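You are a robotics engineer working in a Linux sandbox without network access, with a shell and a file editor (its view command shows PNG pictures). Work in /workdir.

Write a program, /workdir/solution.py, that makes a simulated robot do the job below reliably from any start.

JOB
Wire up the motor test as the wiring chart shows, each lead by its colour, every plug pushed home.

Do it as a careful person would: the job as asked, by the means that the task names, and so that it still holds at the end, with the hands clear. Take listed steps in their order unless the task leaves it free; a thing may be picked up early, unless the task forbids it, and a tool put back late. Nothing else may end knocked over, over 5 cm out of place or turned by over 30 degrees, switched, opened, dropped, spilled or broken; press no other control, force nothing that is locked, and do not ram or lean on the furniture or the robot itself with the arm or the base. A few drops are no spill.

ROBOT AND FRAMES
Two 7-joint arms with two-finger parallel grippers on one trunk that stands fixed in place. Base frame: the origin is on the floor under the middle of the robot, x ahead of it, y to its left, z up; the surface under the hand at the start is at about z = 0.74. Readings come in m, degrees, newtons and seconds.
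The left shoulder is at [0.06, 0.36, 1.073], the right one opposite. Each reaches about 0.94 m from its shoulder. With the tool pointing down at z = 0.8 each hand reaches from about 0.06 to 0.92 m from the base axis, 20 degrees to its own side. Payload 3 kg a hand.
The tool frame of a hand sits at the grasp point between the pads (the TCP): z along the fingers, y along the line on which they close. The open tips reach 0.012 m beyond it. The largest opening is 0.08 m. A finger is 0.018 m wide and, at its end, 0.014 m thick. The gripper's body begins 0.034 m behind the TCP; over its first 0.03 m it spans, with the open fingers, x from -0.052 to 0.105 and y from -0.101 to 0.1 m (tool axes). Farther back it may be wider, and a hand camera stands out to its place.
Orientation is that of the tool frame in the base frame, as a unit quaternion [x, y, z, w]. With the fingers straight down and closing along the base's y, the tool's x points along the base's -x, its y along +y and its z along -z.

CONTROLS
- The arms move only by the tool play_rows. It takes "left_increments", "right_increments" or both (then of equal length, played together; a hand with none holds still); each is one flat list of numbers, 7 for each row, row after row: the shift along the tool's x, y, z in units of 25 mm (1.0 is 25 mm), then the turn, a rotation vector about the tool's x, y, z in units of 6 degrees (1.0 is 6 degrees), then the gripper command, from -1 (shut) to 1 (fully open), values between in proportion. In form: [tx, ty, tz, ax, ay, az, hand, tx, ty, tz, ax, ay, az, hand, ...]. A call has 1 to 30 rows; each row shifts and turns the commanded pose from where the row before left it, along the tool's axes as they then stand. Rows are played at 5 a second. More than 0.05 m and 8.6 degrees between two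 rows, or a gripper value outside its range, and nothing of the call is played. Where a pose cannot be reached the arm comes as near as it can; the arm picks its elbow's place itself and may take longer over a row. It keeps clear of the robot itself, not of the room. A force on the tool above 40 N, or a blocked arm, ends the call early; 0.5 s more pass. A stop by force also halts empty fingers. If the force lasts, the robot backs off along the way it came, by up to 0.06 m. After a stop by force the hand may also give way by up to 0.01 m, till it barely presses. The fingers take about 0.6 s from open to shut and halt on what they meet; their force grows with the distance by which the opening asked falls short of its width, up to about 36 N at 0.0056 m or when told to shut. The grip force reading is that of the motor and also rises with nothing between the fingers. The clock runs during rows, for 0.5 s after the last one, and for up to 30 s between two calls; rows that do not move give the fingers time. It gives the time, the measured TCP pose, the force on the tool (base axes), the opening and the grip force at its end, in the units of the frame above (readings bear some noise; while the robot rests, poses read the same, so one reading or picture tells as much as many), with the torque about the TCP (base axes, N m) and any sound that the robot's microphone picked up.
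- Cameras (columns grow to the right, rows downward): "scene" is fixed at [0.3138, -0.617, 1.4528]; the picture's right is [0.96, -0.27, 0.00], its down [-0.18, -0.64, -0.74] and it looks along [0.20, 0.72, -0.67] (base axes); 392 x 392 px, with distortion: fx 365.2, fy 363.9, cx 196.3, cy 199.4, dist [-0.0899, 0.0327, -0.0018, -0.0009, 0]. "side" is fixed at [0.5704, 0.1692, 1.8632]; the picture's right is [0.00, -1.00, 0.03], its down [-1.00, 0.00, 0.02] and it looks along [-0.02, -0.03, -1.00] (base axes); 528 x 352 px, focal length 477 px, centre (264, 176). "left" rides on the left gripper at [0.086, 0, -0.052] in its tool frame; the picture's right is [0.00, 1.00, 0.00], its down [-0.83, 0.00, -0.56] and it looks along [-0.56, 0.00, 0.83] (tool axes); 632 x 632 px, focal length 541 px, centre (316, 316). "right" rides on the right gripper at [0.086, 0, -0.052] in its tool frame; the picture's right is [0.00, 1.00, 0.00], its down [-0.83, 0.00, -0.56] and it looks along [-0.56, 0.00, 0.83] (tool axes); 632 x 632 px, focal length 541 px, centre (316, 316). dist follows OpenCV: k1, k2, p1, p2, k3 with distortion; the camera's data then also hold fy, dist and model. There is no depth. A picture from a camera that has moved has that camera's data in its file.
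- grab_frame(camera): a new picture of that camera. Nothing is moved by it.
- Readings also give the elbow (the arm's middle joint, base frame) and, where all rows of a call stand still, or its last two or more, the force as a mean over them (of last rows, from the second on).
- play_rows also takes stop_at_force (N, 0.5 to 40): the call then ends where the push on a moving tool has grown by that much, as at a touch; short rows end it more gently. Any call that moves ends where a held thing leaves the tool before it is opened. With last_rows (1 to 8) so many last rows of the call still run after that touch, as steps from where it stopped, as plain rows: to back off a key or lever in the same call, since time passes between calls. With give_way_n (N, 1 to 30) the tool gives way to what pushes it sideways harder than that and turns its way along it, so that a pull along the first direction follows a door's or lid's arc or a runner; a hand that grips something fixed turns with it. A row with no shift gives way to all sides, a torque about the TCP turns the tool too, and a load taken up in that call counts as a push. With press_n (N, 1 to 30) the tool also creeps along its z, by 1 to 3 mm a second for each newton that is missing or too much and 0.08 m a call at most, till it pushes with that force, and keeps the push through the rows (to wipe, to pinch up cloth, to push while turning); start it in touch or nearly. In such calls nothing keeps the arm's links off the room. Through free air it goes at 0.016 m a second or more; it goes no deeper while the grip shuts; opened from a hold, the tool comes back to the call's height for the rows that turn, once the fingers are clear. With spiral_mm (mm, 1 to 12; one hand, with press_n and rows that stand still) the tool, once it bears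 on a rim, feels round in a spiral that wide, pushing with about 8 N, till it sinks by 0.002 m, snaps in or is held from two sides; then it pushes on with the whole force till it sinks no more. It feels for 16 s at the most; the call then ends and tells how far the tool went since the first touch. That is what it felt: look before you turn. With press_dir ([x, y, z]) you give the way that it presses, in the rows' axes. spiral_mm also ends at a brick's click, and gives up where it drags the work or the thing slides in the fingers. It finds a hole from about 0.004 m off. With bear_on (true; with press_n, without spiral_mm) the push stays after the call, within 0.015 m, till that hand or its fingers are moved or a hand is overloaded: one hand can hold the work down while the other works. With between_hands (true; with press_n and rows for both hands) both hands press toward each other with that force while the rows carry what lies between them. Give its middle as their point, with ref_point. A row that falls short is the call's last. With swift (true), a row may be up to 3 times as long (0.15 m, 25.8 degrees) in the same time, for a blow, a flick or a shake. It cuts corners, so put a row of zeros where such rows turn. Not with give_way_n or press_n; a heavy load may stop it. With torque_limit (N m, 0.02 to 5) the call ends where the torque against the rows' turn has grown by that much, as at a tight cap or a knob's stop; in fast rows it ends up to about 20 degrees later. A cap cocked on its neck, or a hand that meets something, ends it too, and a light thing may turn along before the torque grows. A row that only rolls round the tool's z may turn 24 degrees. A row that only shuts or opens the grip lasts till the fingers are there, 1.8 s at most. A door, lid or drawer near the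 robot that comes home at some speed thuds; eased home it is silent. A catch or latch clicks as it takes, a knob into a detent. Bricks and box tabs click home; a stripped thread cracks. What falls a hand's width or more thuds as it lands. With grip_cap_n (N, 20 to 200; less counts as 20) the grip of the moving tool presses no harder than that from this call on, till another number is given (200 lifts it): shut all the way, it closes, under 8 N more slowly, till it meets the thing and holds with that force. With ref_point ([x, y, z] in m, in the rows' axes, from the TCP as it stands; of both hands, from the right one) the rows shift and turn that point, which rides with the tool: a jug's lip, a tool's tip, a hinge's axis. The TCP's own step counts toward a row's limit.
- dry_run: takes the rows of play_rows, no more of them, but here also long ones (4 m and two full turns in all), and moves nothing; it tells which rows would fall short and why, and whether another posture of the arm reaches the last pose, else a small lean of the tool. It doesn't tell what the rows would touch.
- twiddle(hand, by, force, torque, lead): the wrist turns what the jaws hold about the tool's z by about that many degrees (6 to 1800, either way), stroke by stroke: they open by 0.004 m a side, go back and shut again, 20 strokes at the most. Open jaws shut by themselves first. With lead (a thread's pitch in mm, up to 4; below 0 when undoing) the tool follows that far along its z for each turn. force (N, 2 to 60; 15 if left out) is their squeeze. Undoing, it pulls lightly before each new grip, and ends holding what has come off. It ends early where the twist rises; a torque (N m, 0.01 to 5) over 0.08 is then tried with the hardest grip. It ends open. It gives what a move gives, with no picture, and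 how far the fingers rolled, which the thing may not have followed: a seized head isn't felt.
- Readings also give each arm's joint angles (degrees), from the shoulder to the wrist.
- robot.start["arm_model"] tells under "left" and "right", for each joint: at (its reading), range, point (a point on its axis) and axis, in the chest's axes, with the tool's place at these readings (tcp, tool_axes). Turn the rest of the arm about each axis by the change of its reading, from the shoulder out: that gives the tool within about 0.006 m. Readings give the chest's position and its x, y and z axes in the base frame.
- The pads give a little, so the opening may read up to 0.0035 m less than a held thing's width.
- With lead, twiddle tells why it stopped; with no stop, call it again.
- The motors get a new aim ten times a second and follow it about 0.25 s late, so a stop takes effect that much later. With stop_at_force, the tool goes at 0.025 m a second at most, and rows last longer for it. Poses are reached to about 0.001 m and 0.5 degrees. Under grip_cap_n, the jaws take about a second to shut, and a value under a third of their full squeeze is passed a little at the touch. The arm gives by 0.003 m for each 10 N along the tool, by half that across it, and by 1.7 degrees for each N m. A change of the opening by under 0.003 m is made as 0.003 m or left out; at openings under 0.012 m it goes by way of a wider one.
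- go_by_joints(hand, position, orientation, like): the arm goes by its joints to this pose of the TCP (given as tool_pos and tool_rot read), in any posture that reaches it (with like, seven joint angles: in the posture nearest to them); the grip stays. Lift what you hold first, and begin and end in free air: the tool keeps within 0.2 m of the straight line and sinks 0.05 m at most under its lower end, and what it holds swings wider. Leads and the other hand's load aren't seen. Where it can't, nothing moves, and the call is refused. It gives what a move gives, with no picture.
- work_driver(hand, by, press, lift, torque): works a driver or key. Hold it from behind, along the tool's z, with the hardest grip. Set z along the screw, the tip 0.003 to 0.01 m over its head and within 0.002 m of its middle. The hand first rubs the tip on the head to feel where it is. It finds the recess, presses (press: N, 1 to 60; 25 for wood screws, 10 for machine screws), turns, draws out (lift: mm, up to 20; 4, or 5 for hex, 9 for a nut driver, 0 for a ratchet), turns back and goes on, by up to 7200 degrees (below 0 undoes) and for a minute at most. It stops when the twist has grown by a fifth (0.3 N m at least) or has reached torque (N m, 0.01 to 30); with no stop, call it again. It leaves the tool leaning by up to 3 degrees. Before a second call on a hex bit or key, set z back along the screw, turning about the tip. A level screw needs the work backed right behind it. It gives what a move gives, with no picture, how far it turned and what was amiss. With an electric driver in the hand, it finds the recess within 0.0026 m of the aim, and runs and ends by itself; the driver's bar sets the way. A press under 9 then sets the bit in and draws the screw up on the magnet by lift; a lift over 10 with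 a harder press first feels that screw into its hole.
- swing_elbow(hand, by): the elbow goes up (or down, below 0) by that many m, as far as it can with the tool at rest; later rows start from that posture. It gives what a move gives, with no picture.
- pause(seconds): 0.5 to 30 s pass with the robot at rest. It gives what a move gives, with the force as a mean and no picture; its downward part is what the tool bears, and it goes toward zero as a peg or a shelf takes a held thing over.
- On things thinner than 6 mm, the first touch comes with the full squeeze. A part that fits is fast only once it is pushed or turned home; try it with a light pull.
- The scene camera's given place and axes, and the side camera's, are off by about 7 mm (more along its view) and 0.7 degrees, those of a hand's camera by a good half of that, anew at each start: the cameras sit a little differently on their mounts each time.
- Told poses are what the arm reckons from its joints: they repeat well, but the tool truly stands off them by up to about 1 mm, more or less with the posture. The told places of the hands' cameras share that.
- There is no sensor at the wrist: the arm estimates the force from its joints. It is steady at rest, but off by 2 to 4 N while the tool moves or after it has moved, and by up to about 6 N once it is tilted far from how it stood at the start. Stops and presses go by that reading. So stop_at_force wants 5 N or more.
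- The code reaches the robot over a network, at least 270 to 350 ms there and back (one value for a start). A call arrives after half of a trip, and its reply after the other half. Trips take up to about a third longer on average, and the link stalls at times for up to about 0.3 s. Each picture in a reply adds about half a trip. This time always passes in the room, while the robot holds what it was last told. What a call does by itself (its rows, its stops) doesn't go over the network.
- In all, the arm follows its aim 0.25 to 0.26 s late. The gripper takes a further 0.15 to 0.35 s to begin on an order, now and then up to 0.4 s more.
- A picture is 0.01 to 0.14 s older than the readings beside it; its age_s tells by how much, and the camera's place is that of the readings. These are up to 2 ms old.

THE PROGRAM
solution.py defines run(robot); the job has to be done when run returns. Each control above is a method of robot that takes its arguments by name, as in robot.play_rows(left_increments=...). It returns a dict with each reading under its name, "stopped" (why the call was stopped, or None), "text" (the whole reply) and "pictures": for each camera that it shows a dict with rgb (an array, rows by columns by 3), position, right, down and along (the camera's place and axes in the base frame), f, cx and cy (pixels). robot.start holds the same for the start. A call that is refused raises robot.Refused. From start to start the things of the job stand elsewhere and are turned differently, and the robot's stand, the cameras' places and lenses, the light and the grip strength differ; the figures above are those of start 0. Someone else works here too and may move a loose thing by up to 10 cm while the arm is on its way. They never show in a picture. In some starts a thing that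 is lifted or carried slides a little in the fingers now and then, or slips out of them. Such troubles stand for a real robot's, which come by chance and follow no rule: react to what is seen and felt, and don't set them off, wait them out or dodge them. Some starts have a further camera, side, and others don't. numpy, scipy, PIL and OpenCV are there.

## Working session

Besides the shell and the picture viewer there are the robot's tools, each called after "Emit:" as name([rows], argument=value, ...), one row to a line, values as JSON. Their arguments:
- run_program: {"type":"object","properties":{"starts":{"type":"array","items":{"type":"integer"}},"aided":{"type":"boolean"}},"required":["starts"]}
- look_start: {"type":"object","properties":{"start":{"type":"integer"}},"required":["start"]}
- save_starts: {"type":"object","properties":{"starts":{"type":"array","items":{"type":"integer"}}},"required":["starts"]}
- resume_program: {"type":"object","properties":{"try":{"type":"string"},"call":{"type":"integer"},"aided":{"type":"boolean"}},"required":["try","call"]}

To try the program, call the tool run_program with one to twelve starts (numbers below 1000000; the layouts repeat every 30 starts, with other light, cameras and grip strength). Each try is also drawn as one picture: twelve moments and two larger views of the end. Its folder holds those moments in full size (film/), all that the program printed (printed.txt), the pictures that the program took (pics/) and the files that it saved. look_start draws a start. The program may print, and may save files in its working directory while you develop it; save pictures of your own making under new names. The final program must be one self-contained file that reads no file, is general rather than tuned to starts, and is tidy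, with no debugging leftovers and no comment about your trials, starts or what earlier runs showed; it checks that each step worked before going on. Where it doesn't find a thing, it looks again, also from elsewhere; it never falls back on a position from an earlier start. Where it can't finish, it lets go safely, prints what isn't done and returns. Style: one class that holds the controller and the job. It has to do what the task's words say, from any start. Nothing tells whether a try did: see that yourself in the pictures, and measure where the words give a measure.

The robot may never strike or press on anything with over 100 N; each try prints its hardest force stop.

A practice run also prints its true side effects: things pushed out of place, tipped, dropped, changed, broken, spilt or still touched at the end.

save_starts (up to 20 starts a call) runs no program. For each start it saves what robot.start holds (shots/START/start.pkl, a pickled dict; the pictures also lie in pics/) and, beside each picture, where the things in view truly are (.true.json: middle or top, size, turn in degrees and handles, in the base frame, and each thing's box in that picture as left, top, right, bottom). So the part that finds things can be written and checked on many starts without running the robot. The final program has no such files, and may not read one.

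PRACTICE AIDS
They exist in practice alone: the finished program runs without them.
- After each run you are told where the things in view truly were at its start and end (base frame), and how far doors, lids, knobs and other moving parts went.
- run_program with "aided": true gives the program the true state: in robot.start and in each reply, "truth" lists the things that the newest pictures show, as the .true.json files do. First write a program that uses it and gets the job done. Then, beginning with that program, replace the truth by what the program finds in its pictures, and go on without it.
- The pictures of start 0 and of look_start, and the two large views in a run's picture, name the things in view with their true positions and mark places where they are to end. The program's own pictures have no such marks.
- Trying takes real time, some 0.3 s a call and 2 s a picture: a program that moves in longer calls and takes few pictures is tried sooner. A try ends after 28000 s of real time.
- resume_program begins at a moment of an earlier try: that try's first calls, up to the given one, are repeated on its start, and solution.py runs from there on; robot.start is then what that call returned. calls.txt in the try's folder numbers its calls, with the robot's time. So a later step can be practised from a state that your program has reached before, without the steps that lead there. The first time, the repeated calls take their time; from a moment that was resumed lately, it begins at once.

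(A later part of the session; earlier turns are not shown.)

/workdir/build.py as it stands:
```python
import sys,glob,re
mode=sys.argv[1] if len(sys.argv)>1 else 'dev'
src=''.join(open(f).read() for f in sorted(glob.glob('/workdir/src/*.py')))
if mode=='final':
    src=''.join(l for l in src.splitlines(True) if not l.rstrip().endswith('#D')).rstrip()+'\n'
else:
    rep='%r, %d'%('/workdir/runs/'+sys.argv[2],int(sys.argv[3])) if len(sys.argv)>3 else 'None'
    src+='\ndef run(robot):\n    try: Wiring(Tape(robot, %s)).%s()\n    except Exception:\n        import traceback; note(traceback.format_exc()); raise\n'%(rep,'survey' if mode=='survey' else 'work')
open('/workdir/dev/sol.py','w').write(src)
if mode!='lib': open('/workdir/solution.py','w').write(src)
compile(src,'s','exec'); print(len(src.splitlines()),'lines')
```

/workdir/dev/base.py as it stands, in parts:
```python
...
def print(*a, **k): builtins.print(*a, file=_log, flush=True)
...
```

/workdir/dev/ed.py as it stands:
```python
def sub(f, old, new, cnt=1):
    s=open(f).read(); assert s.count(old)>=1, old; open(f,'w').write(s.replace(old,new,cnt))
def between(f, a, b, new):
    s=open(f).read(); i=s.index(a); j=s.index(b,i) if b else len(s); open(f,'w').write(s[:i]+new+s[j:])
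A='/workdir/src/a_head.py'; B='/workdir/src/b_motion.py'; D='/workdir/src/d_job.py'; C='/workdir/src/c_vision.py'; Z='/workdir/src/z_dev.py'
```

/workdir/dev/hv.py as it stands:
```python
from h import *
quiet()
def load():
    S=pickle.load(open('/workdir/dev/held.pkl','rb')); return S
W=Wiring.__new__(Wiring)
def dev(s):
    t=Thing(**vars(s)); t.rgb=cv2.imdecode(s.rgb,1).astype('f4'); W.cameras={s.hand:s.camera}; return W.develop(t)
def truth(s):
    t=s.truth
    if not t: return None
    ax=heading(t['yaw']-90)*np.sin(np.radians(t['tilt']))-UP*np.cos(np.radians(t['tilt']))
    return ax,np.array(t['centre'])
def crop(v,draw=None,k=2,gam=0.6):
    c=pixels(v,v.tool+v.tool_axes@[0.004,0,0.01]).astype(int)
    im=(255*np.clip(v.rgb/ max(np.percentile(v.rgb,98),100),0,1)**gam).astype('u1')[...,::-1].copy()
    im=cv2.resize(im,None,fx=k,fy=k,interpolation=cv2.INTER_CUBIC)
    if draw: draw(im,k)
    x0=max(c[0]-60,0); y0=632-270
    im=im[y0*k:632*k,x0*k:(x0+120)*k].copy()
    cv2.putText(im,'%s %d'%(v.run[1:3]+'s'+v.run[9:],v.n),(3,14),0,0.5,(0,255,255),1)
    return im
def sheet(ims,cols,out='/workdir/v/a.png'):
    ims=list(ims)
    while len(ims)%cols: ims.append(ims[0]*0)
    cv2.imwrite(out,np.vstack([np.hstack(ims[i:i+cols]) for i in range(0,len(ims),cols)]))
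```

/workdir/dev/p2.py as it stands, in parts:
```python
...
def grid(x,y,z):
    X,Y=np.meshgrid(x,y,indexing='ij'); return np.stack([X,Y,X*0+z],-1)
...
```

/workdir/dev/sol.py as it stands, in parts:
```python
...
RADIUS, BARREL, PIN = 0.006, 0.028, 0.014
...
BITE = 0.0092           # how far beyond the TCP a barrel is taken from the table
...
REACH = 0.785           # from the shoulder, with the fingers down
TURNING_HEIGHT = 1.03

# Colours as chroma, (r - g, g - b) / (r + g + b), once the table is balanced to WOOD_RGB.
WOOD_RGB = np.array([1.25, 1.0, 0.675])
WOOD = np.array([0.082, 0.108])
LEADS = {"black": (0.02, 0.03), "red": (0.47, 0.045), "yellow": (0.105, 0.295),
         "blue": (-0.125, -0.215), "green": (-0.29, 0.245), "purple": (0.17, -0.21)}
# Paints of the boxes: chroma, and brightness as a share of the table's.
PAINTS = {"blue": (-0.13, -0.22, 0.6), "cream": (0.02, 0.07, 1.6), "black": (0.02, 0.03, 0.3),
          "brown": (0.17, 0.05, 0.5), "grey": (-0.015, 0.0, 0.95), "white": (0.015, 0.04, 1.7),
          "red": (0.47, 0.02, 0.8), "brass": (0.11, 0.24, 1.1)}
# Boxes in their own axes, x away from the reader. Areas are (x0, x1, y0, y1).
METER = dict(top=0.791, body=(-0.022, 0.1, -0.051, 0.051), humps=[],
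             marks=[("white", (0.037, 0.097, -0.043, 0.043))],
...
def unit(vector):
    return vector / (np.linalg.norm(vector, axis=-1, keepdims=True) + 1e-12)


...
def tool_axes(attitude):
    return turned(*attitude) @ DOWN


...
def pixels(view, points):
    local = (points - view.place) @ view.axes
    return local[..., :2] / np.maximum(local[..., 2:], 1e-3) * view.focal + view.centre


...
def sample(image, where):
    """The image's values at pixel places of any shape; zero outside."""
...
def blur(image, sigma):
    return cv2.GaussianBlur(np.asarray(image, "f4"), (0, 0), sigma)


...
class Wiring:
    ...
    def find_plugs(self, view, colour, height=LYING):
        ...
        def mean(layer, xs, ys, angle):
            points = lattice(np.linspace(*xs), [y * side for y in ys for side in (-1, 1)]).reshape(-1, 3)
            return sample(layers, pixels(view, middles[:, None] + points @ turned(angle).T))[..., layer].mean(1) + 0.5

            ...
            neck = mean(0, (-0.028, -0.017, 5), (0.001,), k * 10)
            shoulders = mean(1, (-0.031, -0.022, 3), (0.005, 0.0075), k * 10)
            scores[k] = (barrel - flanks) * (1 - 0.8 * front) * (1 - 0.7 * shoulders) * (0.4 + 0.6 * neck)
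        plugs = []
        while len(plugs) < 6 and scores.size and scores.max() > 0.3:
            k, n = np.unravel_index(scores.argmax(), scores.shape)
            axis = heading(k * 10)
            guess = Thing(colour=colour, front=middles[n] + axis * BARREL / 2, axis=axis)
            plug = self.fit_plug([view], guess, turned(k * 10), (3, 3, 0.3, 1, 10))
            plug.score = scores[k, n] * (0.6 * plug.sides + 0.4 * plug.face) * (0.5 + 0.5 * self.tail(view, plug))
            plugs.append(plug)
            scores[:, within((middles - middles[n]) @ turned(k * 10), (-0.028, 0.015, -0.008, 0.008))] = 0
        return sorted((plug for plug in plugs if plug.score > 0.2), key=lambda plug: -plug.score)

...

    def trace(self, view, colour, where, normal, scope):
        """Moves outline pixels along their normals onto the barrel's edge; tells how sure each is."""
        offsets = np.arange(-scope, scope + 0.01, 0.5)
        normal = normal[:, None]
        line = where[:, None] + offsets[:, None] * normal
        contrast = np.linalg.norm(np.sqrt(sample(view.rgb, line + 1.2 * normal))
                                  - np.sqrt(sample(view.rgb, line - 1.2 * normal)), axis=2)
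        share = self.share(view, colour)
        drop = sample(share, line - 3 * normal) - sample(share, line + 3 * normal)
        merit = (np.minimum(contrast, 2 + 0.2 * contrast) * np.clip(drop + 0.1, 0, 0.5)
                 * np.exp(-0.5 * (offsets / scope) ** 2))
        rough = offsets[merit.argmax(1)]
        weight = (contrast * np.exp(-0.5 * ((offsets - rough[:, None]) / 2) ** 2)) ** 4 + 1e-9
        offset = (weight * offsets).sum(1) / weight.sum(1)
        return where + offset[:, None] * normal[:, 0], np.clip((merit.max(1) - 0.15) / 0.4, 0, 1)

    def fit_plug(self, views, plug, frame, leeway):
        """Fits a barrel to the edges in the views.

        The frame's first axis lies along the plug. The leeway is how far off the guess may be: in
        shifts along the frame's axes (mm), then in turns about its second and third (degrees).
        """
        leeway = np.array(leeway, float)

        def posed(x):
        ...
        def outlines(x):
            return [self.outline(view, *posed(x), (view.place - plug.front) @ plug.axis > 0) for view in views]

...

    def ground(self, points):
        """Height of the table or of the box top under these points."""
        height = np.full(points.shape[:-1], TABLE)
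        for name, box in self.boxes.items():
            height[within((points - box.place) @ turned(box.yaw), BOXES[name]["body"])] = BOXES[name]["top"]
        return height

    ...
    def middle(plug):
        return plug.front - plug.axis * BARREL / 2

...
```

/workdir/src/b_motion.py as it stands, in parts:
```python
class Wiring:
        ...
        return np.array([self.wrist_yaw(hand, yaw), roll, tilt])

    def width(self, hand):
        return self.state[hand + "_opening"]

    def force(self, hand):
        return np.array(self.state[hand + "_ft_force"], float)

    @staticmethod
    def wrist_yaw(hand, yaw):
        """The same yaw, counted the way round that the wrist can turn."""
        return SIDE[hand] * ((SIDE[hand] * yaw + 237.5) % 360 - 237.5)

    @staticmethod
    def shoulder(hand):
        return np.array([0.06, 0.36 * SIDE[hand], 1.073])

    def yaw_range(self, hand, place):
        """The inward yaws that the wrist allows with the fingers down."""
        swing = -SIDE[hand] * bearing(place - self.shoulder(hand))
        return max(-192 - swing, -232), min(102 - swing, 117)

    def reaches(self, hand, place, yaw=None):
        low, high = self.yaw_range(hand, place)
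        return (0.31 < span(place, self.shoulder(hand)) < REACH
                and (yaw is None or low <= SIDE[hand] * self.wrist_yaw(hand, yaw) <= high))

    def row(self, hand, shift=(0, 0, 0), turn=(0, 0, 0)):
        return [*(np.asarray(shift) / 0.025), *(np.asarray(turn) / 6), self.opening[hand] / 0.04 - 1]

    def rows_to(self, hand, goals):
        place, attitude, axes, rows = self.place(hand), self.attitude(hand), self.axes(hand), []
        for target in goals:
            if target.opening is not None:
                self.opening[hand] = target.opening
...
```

View /workdir/v/a.png

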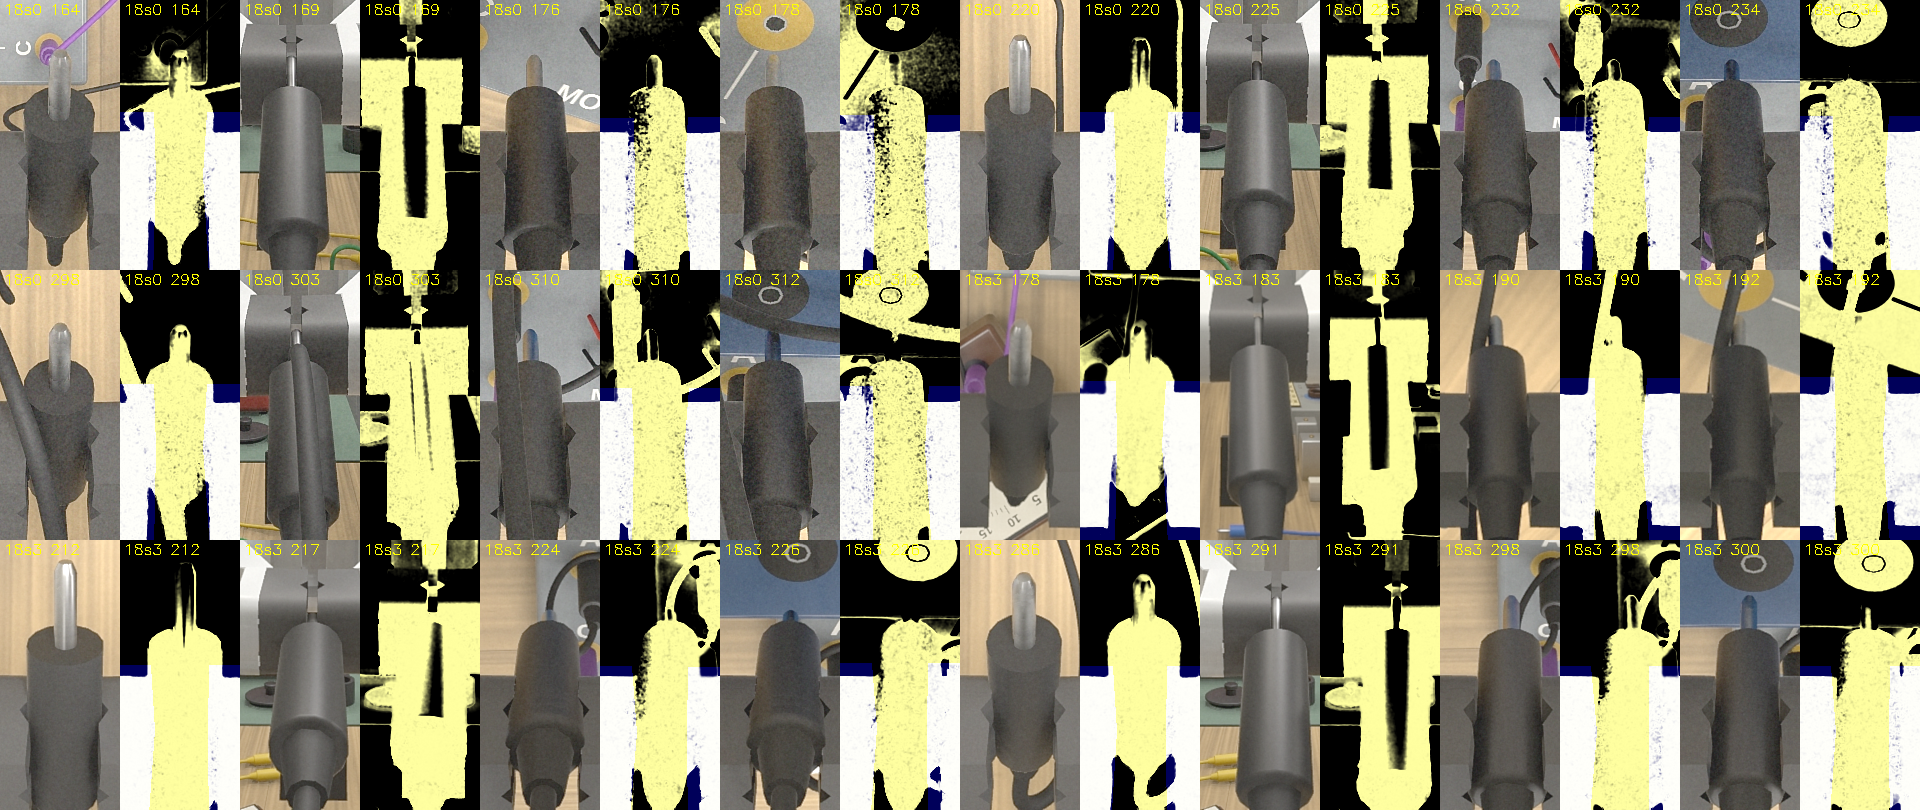

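```bash
cd /workdir/dev; cat > t11.py <<'E'
from hv import *
import time
S=load()
def true_slant(s,guess):
    t=s.truth
    if not t: return None
    # slant in the tool's x-z plane that gives the true tilt
    ht=np.degrees(np.arctan2(s.tool_axes[2,0],-s.tool_axes[2,2]))   # tilt of hand
    if t['tilt']>45: return t['tilt']-ht
    return None
def outline(view, front, axis):
    front, axis = front[..., None, :], axis[..., None, :]
    eye = view.place - front
    facing = np.sign((eye * axis).sum(-1, keepdims=True))
    toward = eye - axis * (eye * axis).sum(-1, keepdims=True)
    grazing = RADIUS / np.maximum(np.linalg.norm(toward, axis=-1, keepdims=True), 1.01 * RADIUS)
    toward = unit(toward)
    spots = [(-length, side * 90, 0) for side in (-1, 1) for length in np.linspace(0.001, 0.027, 14)]
    spots += [(0, side * angle, 1) for side in (-1, 1) for angle in range(24, 70, 6)]
    spots += [(-BARREL, side * angle, -1) for side in (-1, 1) for angle in (44, 52, 60, 68)]
    along, angle, end = np.array(spots).T[..., None]
    near = np.where(end == 0, grazing, -facing * end * np.cos(np.radians(angle)))
    radial = near * toward + np.sign(angle) * np.sqrt(1 - near ** 2) * np.cross(axis, toward)
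    points = front + along * axis + RADIUS * radial
    tangent = np.where(end == 0, axis, np.cross(axis, radial))
    outward = np.where(end == 0, radial, end * axis)
    where = pixels(view, points)
    normal = unit(pixels(view, points + 1e-4 * tangent) - where)[..., ::-1] * [1, -1]
    normal *= np.sign(((pixels(view, points + 1e-4 * outward) - where) * normal).sum(-1))[..., None]
    return where, normal, end[:,0]
if __name__=='__main__':
    rows=[]
    for s in S:
        ts=true_slant(s,0)
        if ts is None or abs(s.slant)<45: continue
        v=dev(s); A=s.tool_axes
        def plug(front,sl): return Thing(colour=s.colour,front=s.tool+A@front,axis=A@[np.sin(np.radians(sl)),0,np.cos(np.radians(sl))])
        ax=plug(s.front,ts).axis
        p=Thing(colour=s.colour,front=np.array(s.truth['centre'])+ax*0.011,axis=ax)
        frame=np.column_stack([ax,A[:,1],np.cross(ax,A[:,1])])
        f=W.fit_plug([v],p,frame,(3,1.5,3,15,1.5))
        sl=np.degrees(np.arctan2(*(f.axis@A)[::2]))
        print(s.run,s.n,s.colour[:3],'true %.0f old %.1f new %.1f'%(ts,s.slant,sl),'dfront',((f.front-p.front)@A*1000).round(1),'%.2f %.2f'%(f.sides,f.face))
E
python3 t11.py
```

```text
014_start0 21 gre true 98 old 97.7 new 98.5 dfront [-1.9 -0.8 -0.7] 0.74 1.00
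014_start0 48 gre true 90 old 91.3 new 91.2 dfront [-1.8 -0.2  0. ] 0.59 1.00
014_start3 21 gre true 90 old 90.1 new 90.0 dfront [-1.1  1.3  0.9] 0.57 1.00
014_start3 58 gre true 91 old 90.4 new 90.4 dfront [-0.9  0.9  1.3] 0.46 1.00
014_start3 95 gre true 90 old 90.2 new 89.7 dfront [-2.6  0.5  1.9] 0.45 1.00
014_start3 124 gre true 92 old 91.8 new 92.0 dfront [-1.8  0.5  1.2] 0.61 1.00
014_start6 21 gre true 90 old 89.7 new 89.5 dfront [-2.9 -0.1  1. ] 0.71 0.92
014_start6 49 gre true 90 old 90.8 new 91.0 dfront [-1.8 -0.   0.2] 0.46 1.00
014_start6 82 gre true 89 old 90.7 new 91.0 dfront [-2.  -0.7  0.6] 0.67 0.92
014_start6 102 gre true 90 old 89.8 new 90.1 dfront [-1.5  0.   0.6] 0.68 0.92
014_start6 122 gre true 90 old 89.9 new 89.7 dfront [-1.7 -0.1  1. ] 0.53 1.00
017_start1 20 gre true 89 old 89.0 new 88.8 dfront [-2.   1.9  1.3] 0.57 1.00
017_start1 70 gre true 90 old 90.2 new 91.8 dfront [-2.7 -0.1  0.8] 0.61 1.00
017_start1 210 bla true 89 old 90.2 new 98.3 dfront [-1.1  0.5 -0.6] 0.13 0.51
017_start1 248 bla true 90 old 91.0 new 91.2 dfront [-1.6  1.4  0.1] 0.24 1.00
017_start1 304 bla true 90 old 91.7 new 98.5 dfront [-0.5  0.6 -1. ] 0.07 0.66
017_start1 347 blu true 90 old 90.4 new 90.7 dfront [-2.   1.3  0.2] 0.54 1.00
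017_start1 389 blu true 89 old 89.7 new 89.8 dfront [-1.9  1.9 -0.1] 0.61 0.89
017_start1 424 blu true 90 old 90.9 new 91.2 dfront [-1.8  1.8 -0.5] 0.54 0.83
017_start2 33 gre true 89 old 88.6 new 88.1 dfront [-1.6  0.5  1.4] 0.79 1.00
017_start2 68 gre true 94 old 93.5 new 94.1 dfront [-1.7  1.6  1.4] 0.61 1.00
017_start2 211 bla true 90 old 90.9 new 90.9 dfront [-0.5  1.6  0.6] 0.23 0.83
017_start2 235 bla true 72 old 86.7 new 72.0 dfront [-1.6  0.2  1.7] 0.29 1.00
017_start2 259 bla true 90 old 90.6 new 90.5 dfront [-1.2  1.1  0.6] 0.22 0.92
017_start2 283 blu true 91 old 91.0 new 91.2 dfront [-0.2  0.3  0.7] 0.50 0.92
017_start2 317 blu true 100 old 100.2 new 100.6 dfront [-0.2  0.4  0.7] 0.82 1.00
017_start2 351 blu true 91 old 89.2 new 88.9 dfront [0.5 0.7 1. ] 0.61 0.42
017_start2 384 red true 90 old 90.4 new 89.8 dfront [-1.8  1.2  2.1] 0.48 1.00
017_start2 419 red true 87 old 87.5 new 87.2 dfront [-2.3  0.3  1.5] 0.61 1.00
017_start2 453 red true 90 old 90.6 new 90.2 dfront [-1.   0.5  1. ] 0.54 1.00
017_start3 19 gre true 90 old 90.0 new 90.1 dfront [-1.2  0.5  0.2] 0.61 1.00
017_start3 70 gre true 91 old 89.9 new 90.1 dfront [-2.6  0.4  1.9] 0.75 1.00
017_start3 105 gre true 74 old 80.2 new 74.2 dfront [-1.9  0.4  1.1] 0.82 0.92
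017_start3 245 bla true 90 old 90.6 new 91.7 dfront [-0.5 -0.5 -1.3] 0.08 0.80
017_start3 280 bla true 77 old 90.4 new 80.3 dfront [ 0.   0.1 -1.4] 0.15 0.66
017_start3 389 red true 91 old 90.8 new 90.9 dfront [-1.1  0.3  0.6] 0.79 0.92
017_start3 448 yel true 90 old 90.5 new 90.2 dfront [-2.6  0.1  0.8] 0.57 1.00
017_start6 20 gre true 90 old 90.2 new 90.6 dfront [-1.8  0.4  0.2] 0.61 1.00
017_start6 56 gre true 90 old 90.9 new 90.6 dfront [-2.3  0.   0.9] 0.50 1.00
017_start6 196 bla true 90 old 90.5 new 91.2 dfront [-2.1 -0.  -0.1] 0.27 0.92
017_start6 225 bla true 89 old 90.2 new 90.3 dfront [-1.5 -0.2 -0.3] 0.19 1.00
017_start6 254 blu true 90 old 91.5 new 92.5 dfront [-0.9  0.5 -0.9] 0.64 1.00
017_start6 309 blu true 90 old 91.8 new 92.4 dfront [-0.3 -0.1 -0.8] 0.64 0.84
017_start6 359 red true 91 old 91.2 new 91.2 dfront [-2.2 -0.3  0.8] 0.71 1.00
017_start6 382 red true 72 old 79.7 new 73.0 dfront [-1.9 -0.2  0.4] 0.82 1.00
017_start6 407 red true 90 old 89.3 new 89.2 dfront [-3.9 -0.1  1.9] 0.79 1.00
017_start6 432 yel true 90 old 89.1 new 88.7 dfront [-2.1  0.1  1.3] 0.64 0.92
017_start6 469 yel true 89 old 88.1 new 86.9 dfront [-4.1  0.3  3.2] 0.54 0.83
017_start6 503 yel true 90 old 90.5 new 89.6 dfront [-2.8  0.3  2.3] 0.43 1.00
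018_start0 22 gre true 90 old 91.5 new 92.2 dfront [-1.6 -0.5 -1.3] 0.61 0.87
018_start0 59 gre true 90 old 91.0 new 91.3 dfront [-1.4 -0.1 -1.2] 0.64 1.00
018_start0 164 bla true 89 old 89.5 new 94.7 dfront [-2.6 -0.2 -1.3] 0.24 0.83
018_start0 220 bla true 79 old 88.8 new 79.8 dfront [-2.2 -0.8 -0.8] 0.27 1.00
018_start0 298 bla true 90 old 90.8 new 91.4 dfront [-1.7  0.2 -1. ] 0.16 1.00
018_start0 329 blu true 91 old 91.3 new 91.4 dfront [-0.9 -0.5 -1.1] 0.61 1.00
018_start0 370 blu true 89 old 89.4 new 89.8 dfront [-2.2 -0.3 -0.8] 0.57 0.92
018_start0 407 red true 90 old 90.2 new 91.7 dfront [-2.6 -0.4 -0.8] 0.64 0.93
018_start0 449 red true 89 old 90.0 new 90.2 dfront [-2.  -0.6 -0.6] 0.64 1.00
018_start0 486 yel true 90 old 90.1 new 90.5 dfront [-1.4  0.4 -1. ] 0.71 0.75
018_start0 525 yel true 90 old 91.2 new 94.0 dfront [-2.  -0.5 -1.4] 0.61 1.00
018_start1 22 gre true 126 old 87.0 new 130.3 dfront [4.5 0.7 3. ] 0.11 0.33
018_start1 27 gre true 126 old 87.2 new 126.8 dfront [0.1 1.1 0.3] 0.50 0.17
018_start1 32 gre true 126 old 87.5 new 130.5 dfront [4.1 0.4 3.3] 0.08 0.33
018_start1 79 gre true 90 old 93.8 new 86.9 dfront [-1.7 -0.2  1. ] 0.68 1.00
018_start3 21 gre true 91 old 90.3 new 90.5 dfront [-1.5  1.2  1.2] 0.50 1.00
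018_start3 62 gre true 90 old 89.9 new 90.0 dfront [-1.3  0.7  1. ] 0.64 1.00
018_start3 178 bla true 90 old 91.6 new 91.6 dfront [-1.3  0.2  0.6] 0.12 0.94
018_start3 212 bla true 71 old 90.2 new 69.9 dfront [-1.4  1.2  0.4] 0.31 1.00
018_start3 286 bla true 90 old 90.4 new 90.5 dfront [-1.4  0.7  0.8] 0.33 1.00
018_start3 323 blu true 90 old 91.0 new 91.2 dfront [-0.8  1.3  0. ] 0.54 1.00
018_start3 357 blu true 91 old 92.0 new 92.4 dfront [-1.2  0.1  0. ] 0.54 0.92
018_start3 399 red true 92 old 91.5 new 91.5 dfront [-2.3  0.9  1.6] 0.51 1.00
018_start3 443 red true 89 old 89.2 new 88.9 dfront [-2.5  0.6  1.5] 0.61 0.92
018_start3 480 yel true 90 old 88.8 new 88.5 dfront [-2.9  0.1  0.8] 0.61 1.00
018_start3 522 yel true 90 old 89.9 new 89.3 dfront [-4.  -0.   2.1] 0.68 1.00
018_start7 22 gre true 92 old 91.4 new 91.8 dfront [-0.6  1.1  0.5] 0.71 0.78
018_start7 64 gre true 90 old 90.6 new 91.3 dfront [-0.6  0.9 -0.1] 0.64 1.00
```

```bash
cd /workdir/dev; cat > t12.py <<'E'
from hv import *
from t11 import outline
S=load()
def slanted(view,plug,turns):
    """poses turned about the outermost point of the front rim"""
    side=view.tool_axes[:,1]
    eye=view.place-plug.front
    axes=Rotation.from_rotvec(np.outer(turns,side),degrees=True).apply(plug.axis)
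    def rim(axis): 
        ahead=(axis@eye)[...,None]
        return -np.sign(ahead)*RADIUS*unit(eye-axis*ahead)
    return plug.front+rim(plug.axis)-rim(axes),axes
def gauge(view,plug,turns,dbg=False):
    fronts,axes=slanted(view,plug,turns)
    side=view.tool_axes[:,1]
    root=np.sqrt(blur(view.rgb,0.8))
    balls=fronts+axes*(PIN-0.002)
    size=view.focal/np.linalg.norm(view.place-balls,axis=1)*0.002
    centre=pixels(view,balls)
    base=pixels(view,plug.front); way=unit(pixels(view,plug.front+plug.axis*0.005)-base); across=way[::-1]*[1,-1]
    facing=(view.place-plug.front)@plug.axis>0
    rimpx=0 if facing else (pixels(view,plug.front+RADIUS*unit(np.cross(side,plug.axis))*np.sign(np.cross(side,plug.axis)@(view.place-plug.front)))-base)@way
    def edge(where,normal):
        return np.clip(np.linalg.norm(sample(root,where+1.2*normal)-sample(root,where-1.2*normal),axis=-1)/1.0,0,1)
    best=None
    for dy in np.arange(-3,3.1,1):
      for k in (0.9,1.0):
        t=np.arange(rimpx+2,rimpx+110)
        tip=(centre-base)@way
        w=np.interp(t,np.sort(tip),size[np.argsort(tip)])*k
        e=np.array([edge(base+t[:,None]*way+(dy+s*w[:,None])*across,across) for s in (-1,1)])
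        strip=np.concatenate([[0],np.cumsum(0.5*e.mean(0)+0.5*e.min(0)-0.45)])
        a=np.radians(np.arange(-75,76,15)); nrm=np.cos(a)[:,None]*way+np.sin(a)[:,None]*across
        arc=edge(centre[:,None]+dy*across+size[:,None,None]*k*nrm,nrm)
        score=np.interp(tip,np.append(t,t[-1]+1),strip)/size.mean()+2.0*arc.mean(1)*(tip+size>rimpx+4)
        i=score.argmax()
        if best is None or score[i]>best[0]: best=(score[i],turns[i],centre[i]+dy*across,size[i],arc[i].mean())
    return best
if __name__=='__main__':
    ims=[]; last={}
    for s in S:
        A=s.tool_axes; t=s.truth
        ht=np.degrees(np.arctan2(A[2,0],-A[2,2]))
        kind='across' if abs(s.slant)>45 else 'regrip' if ht>60 else 'over'
        if kind=='regrip':
            last[s.run]=(t['tilt']-ht) if t else None; continue
        if kind=='over' and (s.width>0.013 or abs(ht)>12): continue
        ts=(t['tilt']-ht if kind=='across' else last.get(s.run)) if t else None
        v=dev(s)
        sl0=ts if ts is not None else s.slant
        ax=A@[np.sin(np.radians(sl0)),0,np.cos(np.radians(sl0))]
        p=Thing(colour=s.colour,front=s.tool+A@s.front,axis=ax)
        if kind=='across' and t: p.front=np.array(t['centre'])+ax*0.0095
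        frame=np.column_stack([ax,A[:,1],np.cross(ax,A[:,1])])
        f=W.fit_plug([v],p,frame,(2,1.5,1.5,0.2,1.5))
        sc,turn,c,r,arc=gauge(v,f,np.arange(-30,30.1,0.5))
        sl=np.degrees(np.arctan2(*(f.axis@A)[::2]))
        print(s.run,s.n,kind,s.colour[:3],'true %s'%('%.0f'%ts if ts is not None else '-'),'tilt',t and t['tilt'],'err %.1f'%turn,'score %.1f arc %.2f'%(sc,arc))
        if abs(turn)>5:
            def draw(im,k): cv2.circle(im,tuple((c*k+k/2).astype(int)),int(r*k),(0,0,255),1)
            ims.append(crop(v,draw)[:300])
    sheet(ims[:40],8)
E
python3 t12.py > t12.txt; grep across t12.txt | awk '{printf "%s ", $(NF-4)} END {print ""}'; grep over t12.txt | awk '{printf "%s ", $(NF-4)} END {print ""}'; awk '$(NF-4)>5 || $(NF-4)<-5' t12.txt
```

```text
-0.5 -0.5 4.0 -1.5 -1.0 -1.5 0.0 -0.5 0.0 -1.0 -1.5 -1.5 -1.0 -0.5 -0.5 3.5 2.5 -21.0 0.0 3.5 -1.0 -1.0 -1.0 -4.5 -2.5 -1.0 4.0 -1.0 -29.5 0.0 -0.5 -29.0 -1.5 -1.0 -1.0 -1.5 -1.5 -1.5 -7.0 -1.0 0.5 0.5 2.0 -1.5 -1.0 -0.5 -1.0 -1.0 -1.5 -0.5 0.5 0.0 -2.5 -30.0 -1.5 -13.5 2.5 -1.5 0.5 -3.0 -1.5 -1.0 0.5 0.5 -2.0 -3.0 -9.0 -1.0 -1.0 -1.0 0.0 -1.0 -2.0 -0.5 0.0 -2.0 -1.0 -1.0 -1.0 -1.0 -27.0 0.0 -1.0 -5.5 -5.0 -4.5 -0.5 -2.0 -1.0 -1.0 -2.5 -0.5 -1.0 -1.0 0.0 -1.5 -1.5 -1.0 -1.5 -2.5 -1.5 -1.0 -1.0 -1.5 -1.0 -1.5 
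1.5 5.5 3.0 2.5 5.5 1.0 5.0 3.0 3.5 8.5 4.0 8.5 4.0 0.5 2.5 2.5 -4.0 -6.5 5.5 3.5 6.5 4.5 9.5 10.0 6.0 3.5 0.5 0.5 3.0 1.5 9.0 -1.0 5.5 0.5 5.0 -2.0 1.0 1.0 2.0 2.0 0.5 2.5 0.5 1.5 3.0 1.0 3.5 2.5 2.5 1.0 2.5 1.0 2.0 1.5 1.5 2.0 1.5 -1.5 3.0 1.5 5.0 1.5 2.0 4.5 1.5 2.5 2.5 4.0 2.0 27.5 3.5 3.0 1.5 3.0 1.5 2.5 2.0 4.5 1.0 0.5 -2.0 2.0 -1.5 1.0 1.5 2.5 2.5 0.0 1.5 2.5 3.0 3.0 2.0 9.5 2.0 2.0 2.5 4.0 2.5 1.5 1.0 5.0 1.5 2.5 2.5 2.0 2.0 2.5 
014_start0 33 over gre true 0 tilt 2 err 5.5 score 1.7 arc 0.69
014_start0 91 over pur true - tilt None err 5.5 score 3.7 arc 1.00
014_start3 36 over gre true 4 tilt 6 err 8.5 score 1.5 arc 0.65
014_start3 73 over gre true 3 tilt 6 err 8.5 score 1.6 arc 0.67
014_start3 171 over pur true - tilt None err -6.5 score 2.9 arc 0.79
014_start3 205 over pur true - tilt None err 5.5 score 3.7 arc 1.00
014_start3 241 over pur true - tilt None err 6.5 score 3.8 arc 1.00
014_start3 278 over pur true - tilt None err 9.5 score 3.8 arc 0.99
014_start3 280 over pur true - tilt None err 10.0 score 3.3 arc 0.98
014_start3 314 over pur true - tilt None err 6.0 score 3.7 arc 0.99
014_start6 122 across gre true 90 tilt 125 err -21.0 score 4.0 arc 0.84
014_start6 151 over pur true - tilt None err 9.0 score 3.4 arc 0.92
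014_start6 186 over pur true - tilt None err 5.5 score 3.3 arc 1.00
017_start1 304 across bla true 90 tilt 125 err -29.5 score 4.0 arc 0.86
017_start1 424 across blu true 90 tilt 125 err -29.0 score 3.4 arc 0.57
017_start2 235 across bla true 72 tilt 107 err -7.0 score 5.0 arc 1.00
017_start3 389 across red true 91 tilt 126 err -30.0 score 4.1 arc 0.55
017_start6 20 across gre true 90 tilt 125 err -13.5 score 4.3 arc 0.80
017_start6 407 across red true 90 tilt 125 err -9.0 score 4.0 arc 0.84
018_start0 449 across red true 89 tilt 124 err -27.0 score 4.3 arc 0.63
018_start0 537 over yel true -1 tilt 0 err 27.5 score 2.5 arc 0.88
018_start1 22 across gre true 126 tilt 161 err -5.5 score 0.7 arc 0.52
018_start3 456 over red true -0 tilt 2 err 9.5 score 3.4 arc 0.93
```

View /workdir/v/a.png

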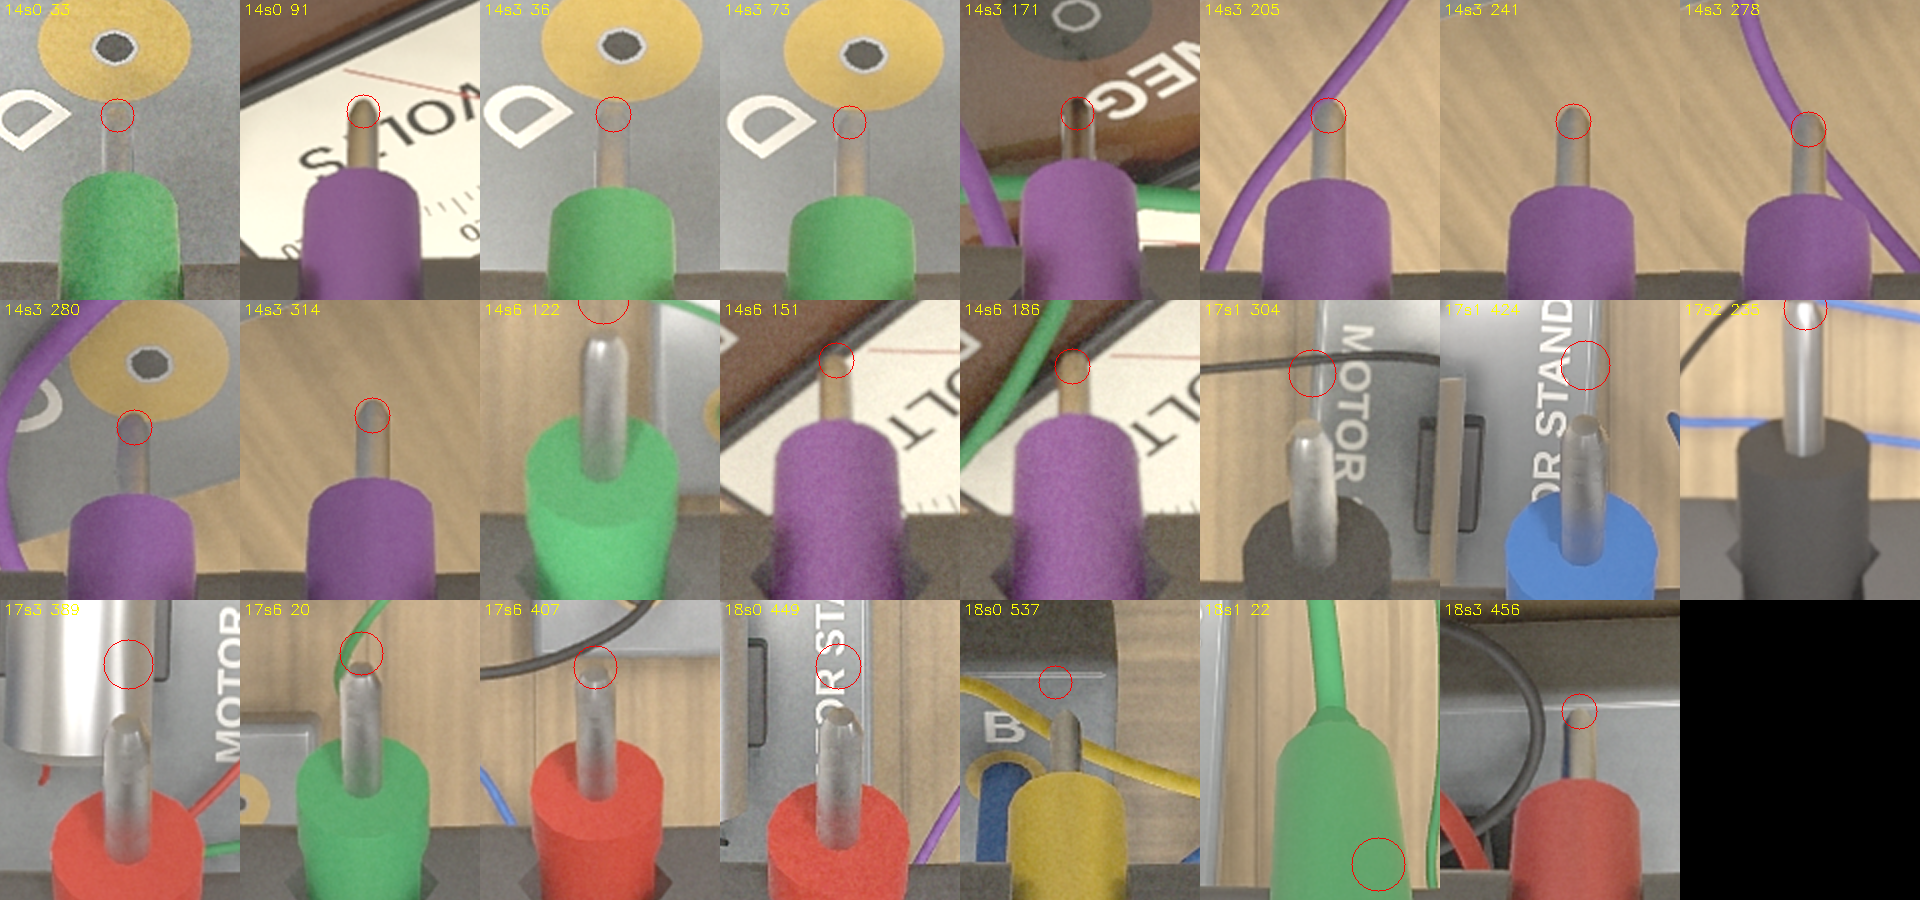

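```bash
cd /workdir; rm -rf src_018; cp -r src src_018; cd dev; python3 - <<'E'
from ed import *
sub(A,'''TURNING_HEIGHT = 1.03
''','''TURNING_HEIGHT = 1.03

# Spots on a plug's outline: how far ahead of the barrel's face, the radius there, the angle round
# the axis, and the way that the edge faces (0 sideways, 1 ahead, -1 back).
BARREL_SPOTS = np.array(
    [(-length, RADIUS, side * 90, 0) for side in (-1, 1) for length in np.linspace(0.001, 0.027, 14)]
    + [(0, RADIUS, side * angle, 1) for side in (-1, 1) for angle in range(24, 70, 7)]
    + [(-BARREL, RADIUS, side * angle, -1) for side in (-1, 1) for angle in (44, 52, 60, 68)])
PIN_SPOTS = np.array(
    [(length, min(0.002, 0.0011 + 0.3 * (PIN - length)), side * 90, 0)
     for side in (-1, 1) for length in np.linspace(0.0005, 0.0135, 27)]
    + [(PIN, 0.0011, angle, 1) for angle in (-45, -20, 1, 20, 45)])
''')
between(C,'''    @staticmethod
    def outline(''','''    def trace(''','''    @staticmethod
    def outline(view, front, axis, spots=BARREL_SPOTS):
        """Pixels on a plug's outline and their outward normals, for one pose or many."""
        along, radius, angle, end = spots.T[..., None]
        axis = axis[..., None, :]
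        centres = front[..., None, :] + along * axis
        ahead = ((view.place - centres) * axis).sum(-1, keepdims=True)
        toward = view.place - centres - ahead * axis
        grazing = np.minimum(radius / np.linalg.norm(toward, axis=-1, keepdims=True), 0.99)
        near = np.where(end == 0, grazing, -np.sign(ahead) * end * np.cos(np.radians(angle)))
        radial = near * unit(toward) + np.sign(angle) * np.sqrt(1 - near ** 2) * np.cross(axis, unit(toward))
        points = centres + radius * radial
        tangent = np.where(end == 0, axis, np.cross(axis, radial))
        outward = np.where(end == 0, radial, end * axis)
        where = pixels(view, points)
        normal = unit(pixels(view, points + 1e-4 * tangent) - where)[..., ::-1] * [1, -1]
        return where, normal * np.sign(((pixels(view, points + 1e-4 * outward) - where) * normal).sum(-1))[..., None]

''')
sub(C,'''[self.outline(view, *posed(x), (view.place - plug.front) @ plug.axis > 0) for view in views]''','''self.outline(view, *posed(x))''')
between(C,'''    def fit_plug(''','''    def ground(''','''    def fit_plug(self, view, plug, frame, leeway):
        """Fits a barrel to the edges in a view.

        The frame's first axis lies along the plug. The leeway is how far off the guess may be: in
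        shifts along the frame's axes (mm), then in turns about its second and third (degrees).
        """
        leeway = np.array(leeway, float)

        def posed(x):
            axis = Rotation.from_rotvec(frame @ [0, x[3], x[4]], degrees=True).apply(plug.axis)
            return plug.front + frame @ x[:3] / 1000 + (axis - plug.axis) * BARREL / 2, axis

        def misses(x):
            return ((self.outline(view, *posed(x))[0] - edges) * normals).sum(1)

        def residuals(x):
            miss = misses(x)
            return np.append(0.85 * trust * np.sign(miss) * np.sqrt(np.log1p(miss ** 2)), x / leeway)

        x = np.zeros(5)
        for scope in (0.004, 0.002, 0.0008):
            where, normals = self.outline(view, *posed(x))
            edges, trust = self.trace(view, plug.colour, where, normals,
                                      2 + scope * view.focal / np.linalg.norm(view.place - plug.front))
            x = least_squares(residuals, x, x_scale=leeway, max_nfev=15, xtol=1e-3, ftol=1e-3).x
        agree, end = trust * (np.abs(misses(x)) < 1.5), BARREL_SPOTS[:, 3]
        front, axis = posed(x)
        return Thing(colour=plug.colour, front=front, axis=axis,
                     sides=float(agree[end == 0].mean()), face=float(agree[end == 1].mean()))

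    def rough_pose(self, view, plug):
        """The pose between the pads, slid or turned from the given one, that suits the colours best."""
        side = view.tool_axes[:, 1]
        turn, slide, sag = (grid.reshape(-1, 1) for grid in np.meshgrid(
            np.arange(-100, 101, 5), np.arange(-0.009, 0.0091, 0.0015), np.arange(-0.008, 0.0081, 0.002)))
        axes = Rotation.from_rotvec(turn * side, degrees=True).apply(plug.axis)
        fronts = self.middle(plug) + axes * (BARREL / 2 + slide) + np.cross(axes, side) * sag
        share = blur(self.share(view, plug.colour), 3) - 0.5
        where, normal = self.outline(view, fronts, axes)
        drop = sample(share, where - 5 * normal) - sample(share, where + 5 * normal)
        neck, pin = (sample(share, pixels(view, fronts + axes * length)) for length in (-0.04, 0.01))
        score = (sum(weight * drop[:, BARREL_SPOTS[:, 3] == end].mean(1) for end, weight in ((0, 1), (1, 1), (-1, 0.6)))
                 + 0.3 * (neck - pin) - (0.004 * np.abs(turn) + 25 * np.hypot(slide, sag))[:, 0])
        return Thing(colour=plug.colour, front=fronts[score.argmax()], axis=axes[score.argmax()])

    def gauge_slant(self, view, plug, expected):
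        """Turns a held plug about its front rim till its pin and its back end suit the edges."""
        side, eye = view.tool_axes[:, 1], view.place - plug.front
        axes = Rotation.from_rotvec(np.outer(np.arange(-30, 30.1, 0.5), side), degrees=True).apply(plug.axis)
        ahead = axes @ eye
        toward = eye - axes * ahead[:, None]
        rims = -np.sign(ahead)[:, None] * RADIUS * unit(toward)
        fronts = plug.front + rims[len(rims) // 2] - rims
        root = np.sqrt(blur(view.rgb, 0.8))

        def evidence(spots):
            where, normal = self.outline(view, fronts, axes, spots)

            def step(place, way):
                return np.linalg.norm(sample(root, place + 1.2 * way) - sample(root, place - 1.2 * way), axis=-1)

            places = [where + shift * normal for shift in (-1.2, 0, 1.2)]
            found = np.max([step(place, normal) - step(place, normal[..., ::-1] * [1, -1]) for place in places], 0)
            return np.clip(found / 0.9, 0, 1) * (where[..., 1] < len(root) - 4)

        pin, flank = evidence(PIN_SPOTS), PIN_SPOTS[:, 3] == 0
        apart = np.linalg.norm(toward, axis=1)
        shown = PIN_SPOTS[:, 0] > (-RADIUS * ahead / apart + 0.0005)[:, None]
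        change = np.degrees(np.arccos(np.clip(axes @ expected, -1, 1)))
        score = (((pin - 0.45) * shown)[:, flank].sum(1) * apart / np.linalg.norm(eye) / 4
                 + (pin * shown)[:, ~flank].mean(1) + evidence(BARREL_SPOTS[BARREL_SPOTS[:, 3] < 0]).mean(1)
                 - 0.02 * np.minimum(change, 25))
        self.dbg = score  #D
        return Thing(colour=plug.colour, front=fronts[score.argmax()], axis=axes[score.argmax()])

''')
sub(C,"self.fit_plug([view], guess","self.fit_plug(view, guess")
E
cd ..; python3 build.py lib; cd dev; cat > t13.py <<'E'
from hv import *
import time
S=load()
def fit(v,p,lee):
    side=v.tool_axes[:,1]
    return W.fit_plug(v,p,np.column_stack([p.axis,side,np.cross(p.axis,side)]),lee)
ims=[]; last={}; errs={'across':[],'over':[]}; t0=time.time()
for s in S:
    A=s.tool_axes; t=s.truth
    ht=np.degrees(np.arctan2(A[2,0],-A[2,2]))
    kind='across' if abs(s.slant)>45 else 'regrip' if ht>60 else 'over'
    if kind=='regrip':
        last[s.run]=(t['tilt']-ht) if t else None; continue
    if kind=='over' and (s.width>0.013 or abs(ht)>12): continue
    ts=(t['tilt']-ht if kind=='across' else last.get(s.run)) if t else None
    if ts is not None and kind=='over' and abs(ts)>5: ts=-abs(t['tilt']) if s.run>'018' else ts
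    v=dev(s)
    p=Thing(colour=s.colour,front=s.tool+A@([0.014,0,BITE] if kind=='across' else [0,0,0.022]),axis=A[:,0] if kind=='across' else A[:,2])
    sl=lambda f:np.degrees(np.arctan2(*(f.axis@A)[::2]))
    r=W.rough_pose(v,p)
    f=fit(v,r,(2,1.5,1.5,2,1.5))
    g=W.gauge_slant(v,f,p.axis)
    h=fit(v,g,(1.5,1,1.5,0.2,1))
    ref=ts if ts is not None else sl(p)
    print(s.run,s.n,kind,s.colour[:3],'true %s'%('%.0f'%ts if ts is not None else '-'),'tilt',t and t['tilt'],'rough %.0f fit %.0f'%(sl(r),sl(f)),((h.front-s.tool)@A*1000).round(1),'%.2f %.2f'%(h.sides,h.face),'err %.1f'%(sl(h)-ref))
    if ts is not None: errs[kind].append(sl(h)-ref)
    if abs(sl(h)-ref)>4.5 or h.face<0.5:
        def draw(im,k):
            for sp in (BARREL_SPOTS,PIN_SPOTS):
                for c in W.outline(v,h.front,h.axis,sp)[0]: cv2.circle(im,tuple((c*k+k/2).astype(int)),1,(0,0,255),-1)
        ims.append(crop(v,draw))
sheet(ims[:24],8)
for k,e in errs.items(): print('##',k,len(e),np.percentile(e,[0,5,25,50,75,95,100]).round(1),time.time()-t0)
E
python3 t13.py > t13.txt; awk '$NF>4.5 || $NF<-4.5 || $(NF-2)<0.5 || /##/' t13.txt
```

```text
1426 lines
014_start0 91 over pur true - tilt None rough 0 fit 2 [-0.2 -0.2 22.4] 0.85 0.93 err 5.8
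014_start3 95 across gre true 90 tilt 125 rough 100 fit 98 [11.9  0.2  7.9] 0.61 1.00 err 6.1
014_start3 241 over pur true - tilt None rough 5 fit 5 [-2.   0.5 23.1] 0.82 1.00 err 6.1
014_start3 278 over pur true - tilt None rough 0 fit 0 [-3.6  0.3 23.7] 0.79 0.63 err 5.5
017_start1 210 across bla true 89 tilt 124 rough 85 fit 86 [12.8 -0.1 10.1] 0.15 0.46 err 5.5
017_start1 248 across bla true 90 tilt 125 rough 85 fit 84 [14.   1.4  8.4] 0.24 0.93 err 14.7
017_start1 304 across bla true 90 tilt 125 rough 90 fit 91 [10.7 -0.5 12.2] 0.07 0.46 err -20.7
017_start2 317 across blu true 100 tilt 135 rough 100 fit 101 [14.3  0.6  9.1] 0.49 1.00 err -14.4
017_start2 351 across blu true 91 tilt 126 rough 85 fit 86 [12.5  0.4 13.5] 0.46 0.29 err -6.7
017_start3 389 across red true 91 tilt 126 rough 90 fit 89 [14.7  0.6 10.6] 0.41 0.57 err -31.4
017_start6 209 over bla true -0 tilt 0 rough 45 fit 46 [11.4 -1.3 21.6] 0.18 0.14 err 23.1
018_start0 178 over bla true -0 tilt 1 rough 0 fit -0 [ 0.  -0.8 32.9] 0.18 0.37 err 6.9
018_start1 27 across gre true 126 tilt 161 rough 95 fit 92 [19.4  2.1 14. ] 0.46 0.29 err -64.5
018_start1 32 across gre true 126 tilt 161 rough 95 fit 92 [19.6  2.  14.3] 0.46 0.21 err -64.4
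018_start3 140 across pur true - tilt None rough 85 fit 84 [12.4  0.3  8.7] 0.70 1.00 err -6.6
018_start3 190 over bla true -1 tilt 0 rough -40 fit -37 [-8.8 -0.7 31. ] 0.19 0.43 err -5.8
018_start3 192 over bla true -1 tilt 0 rough -40 fit -36 [-3.4 -0.2 27.6] 0.57 0.14 err -21.2
018_start3 212 across bla true 71 tilt 106 rough 55 fit 56 [ 6.6 -0.3 21. ] 0.18 0.43 err -35.1
## across 77 [-64.5 -22.9  -1.6   0.3   1.1   2.5  14.7] 40.78523874282837
## over 73 [-21.2  -1.8  -0.    1.2   2.    3.5  23.1] 40.78556251525879
```

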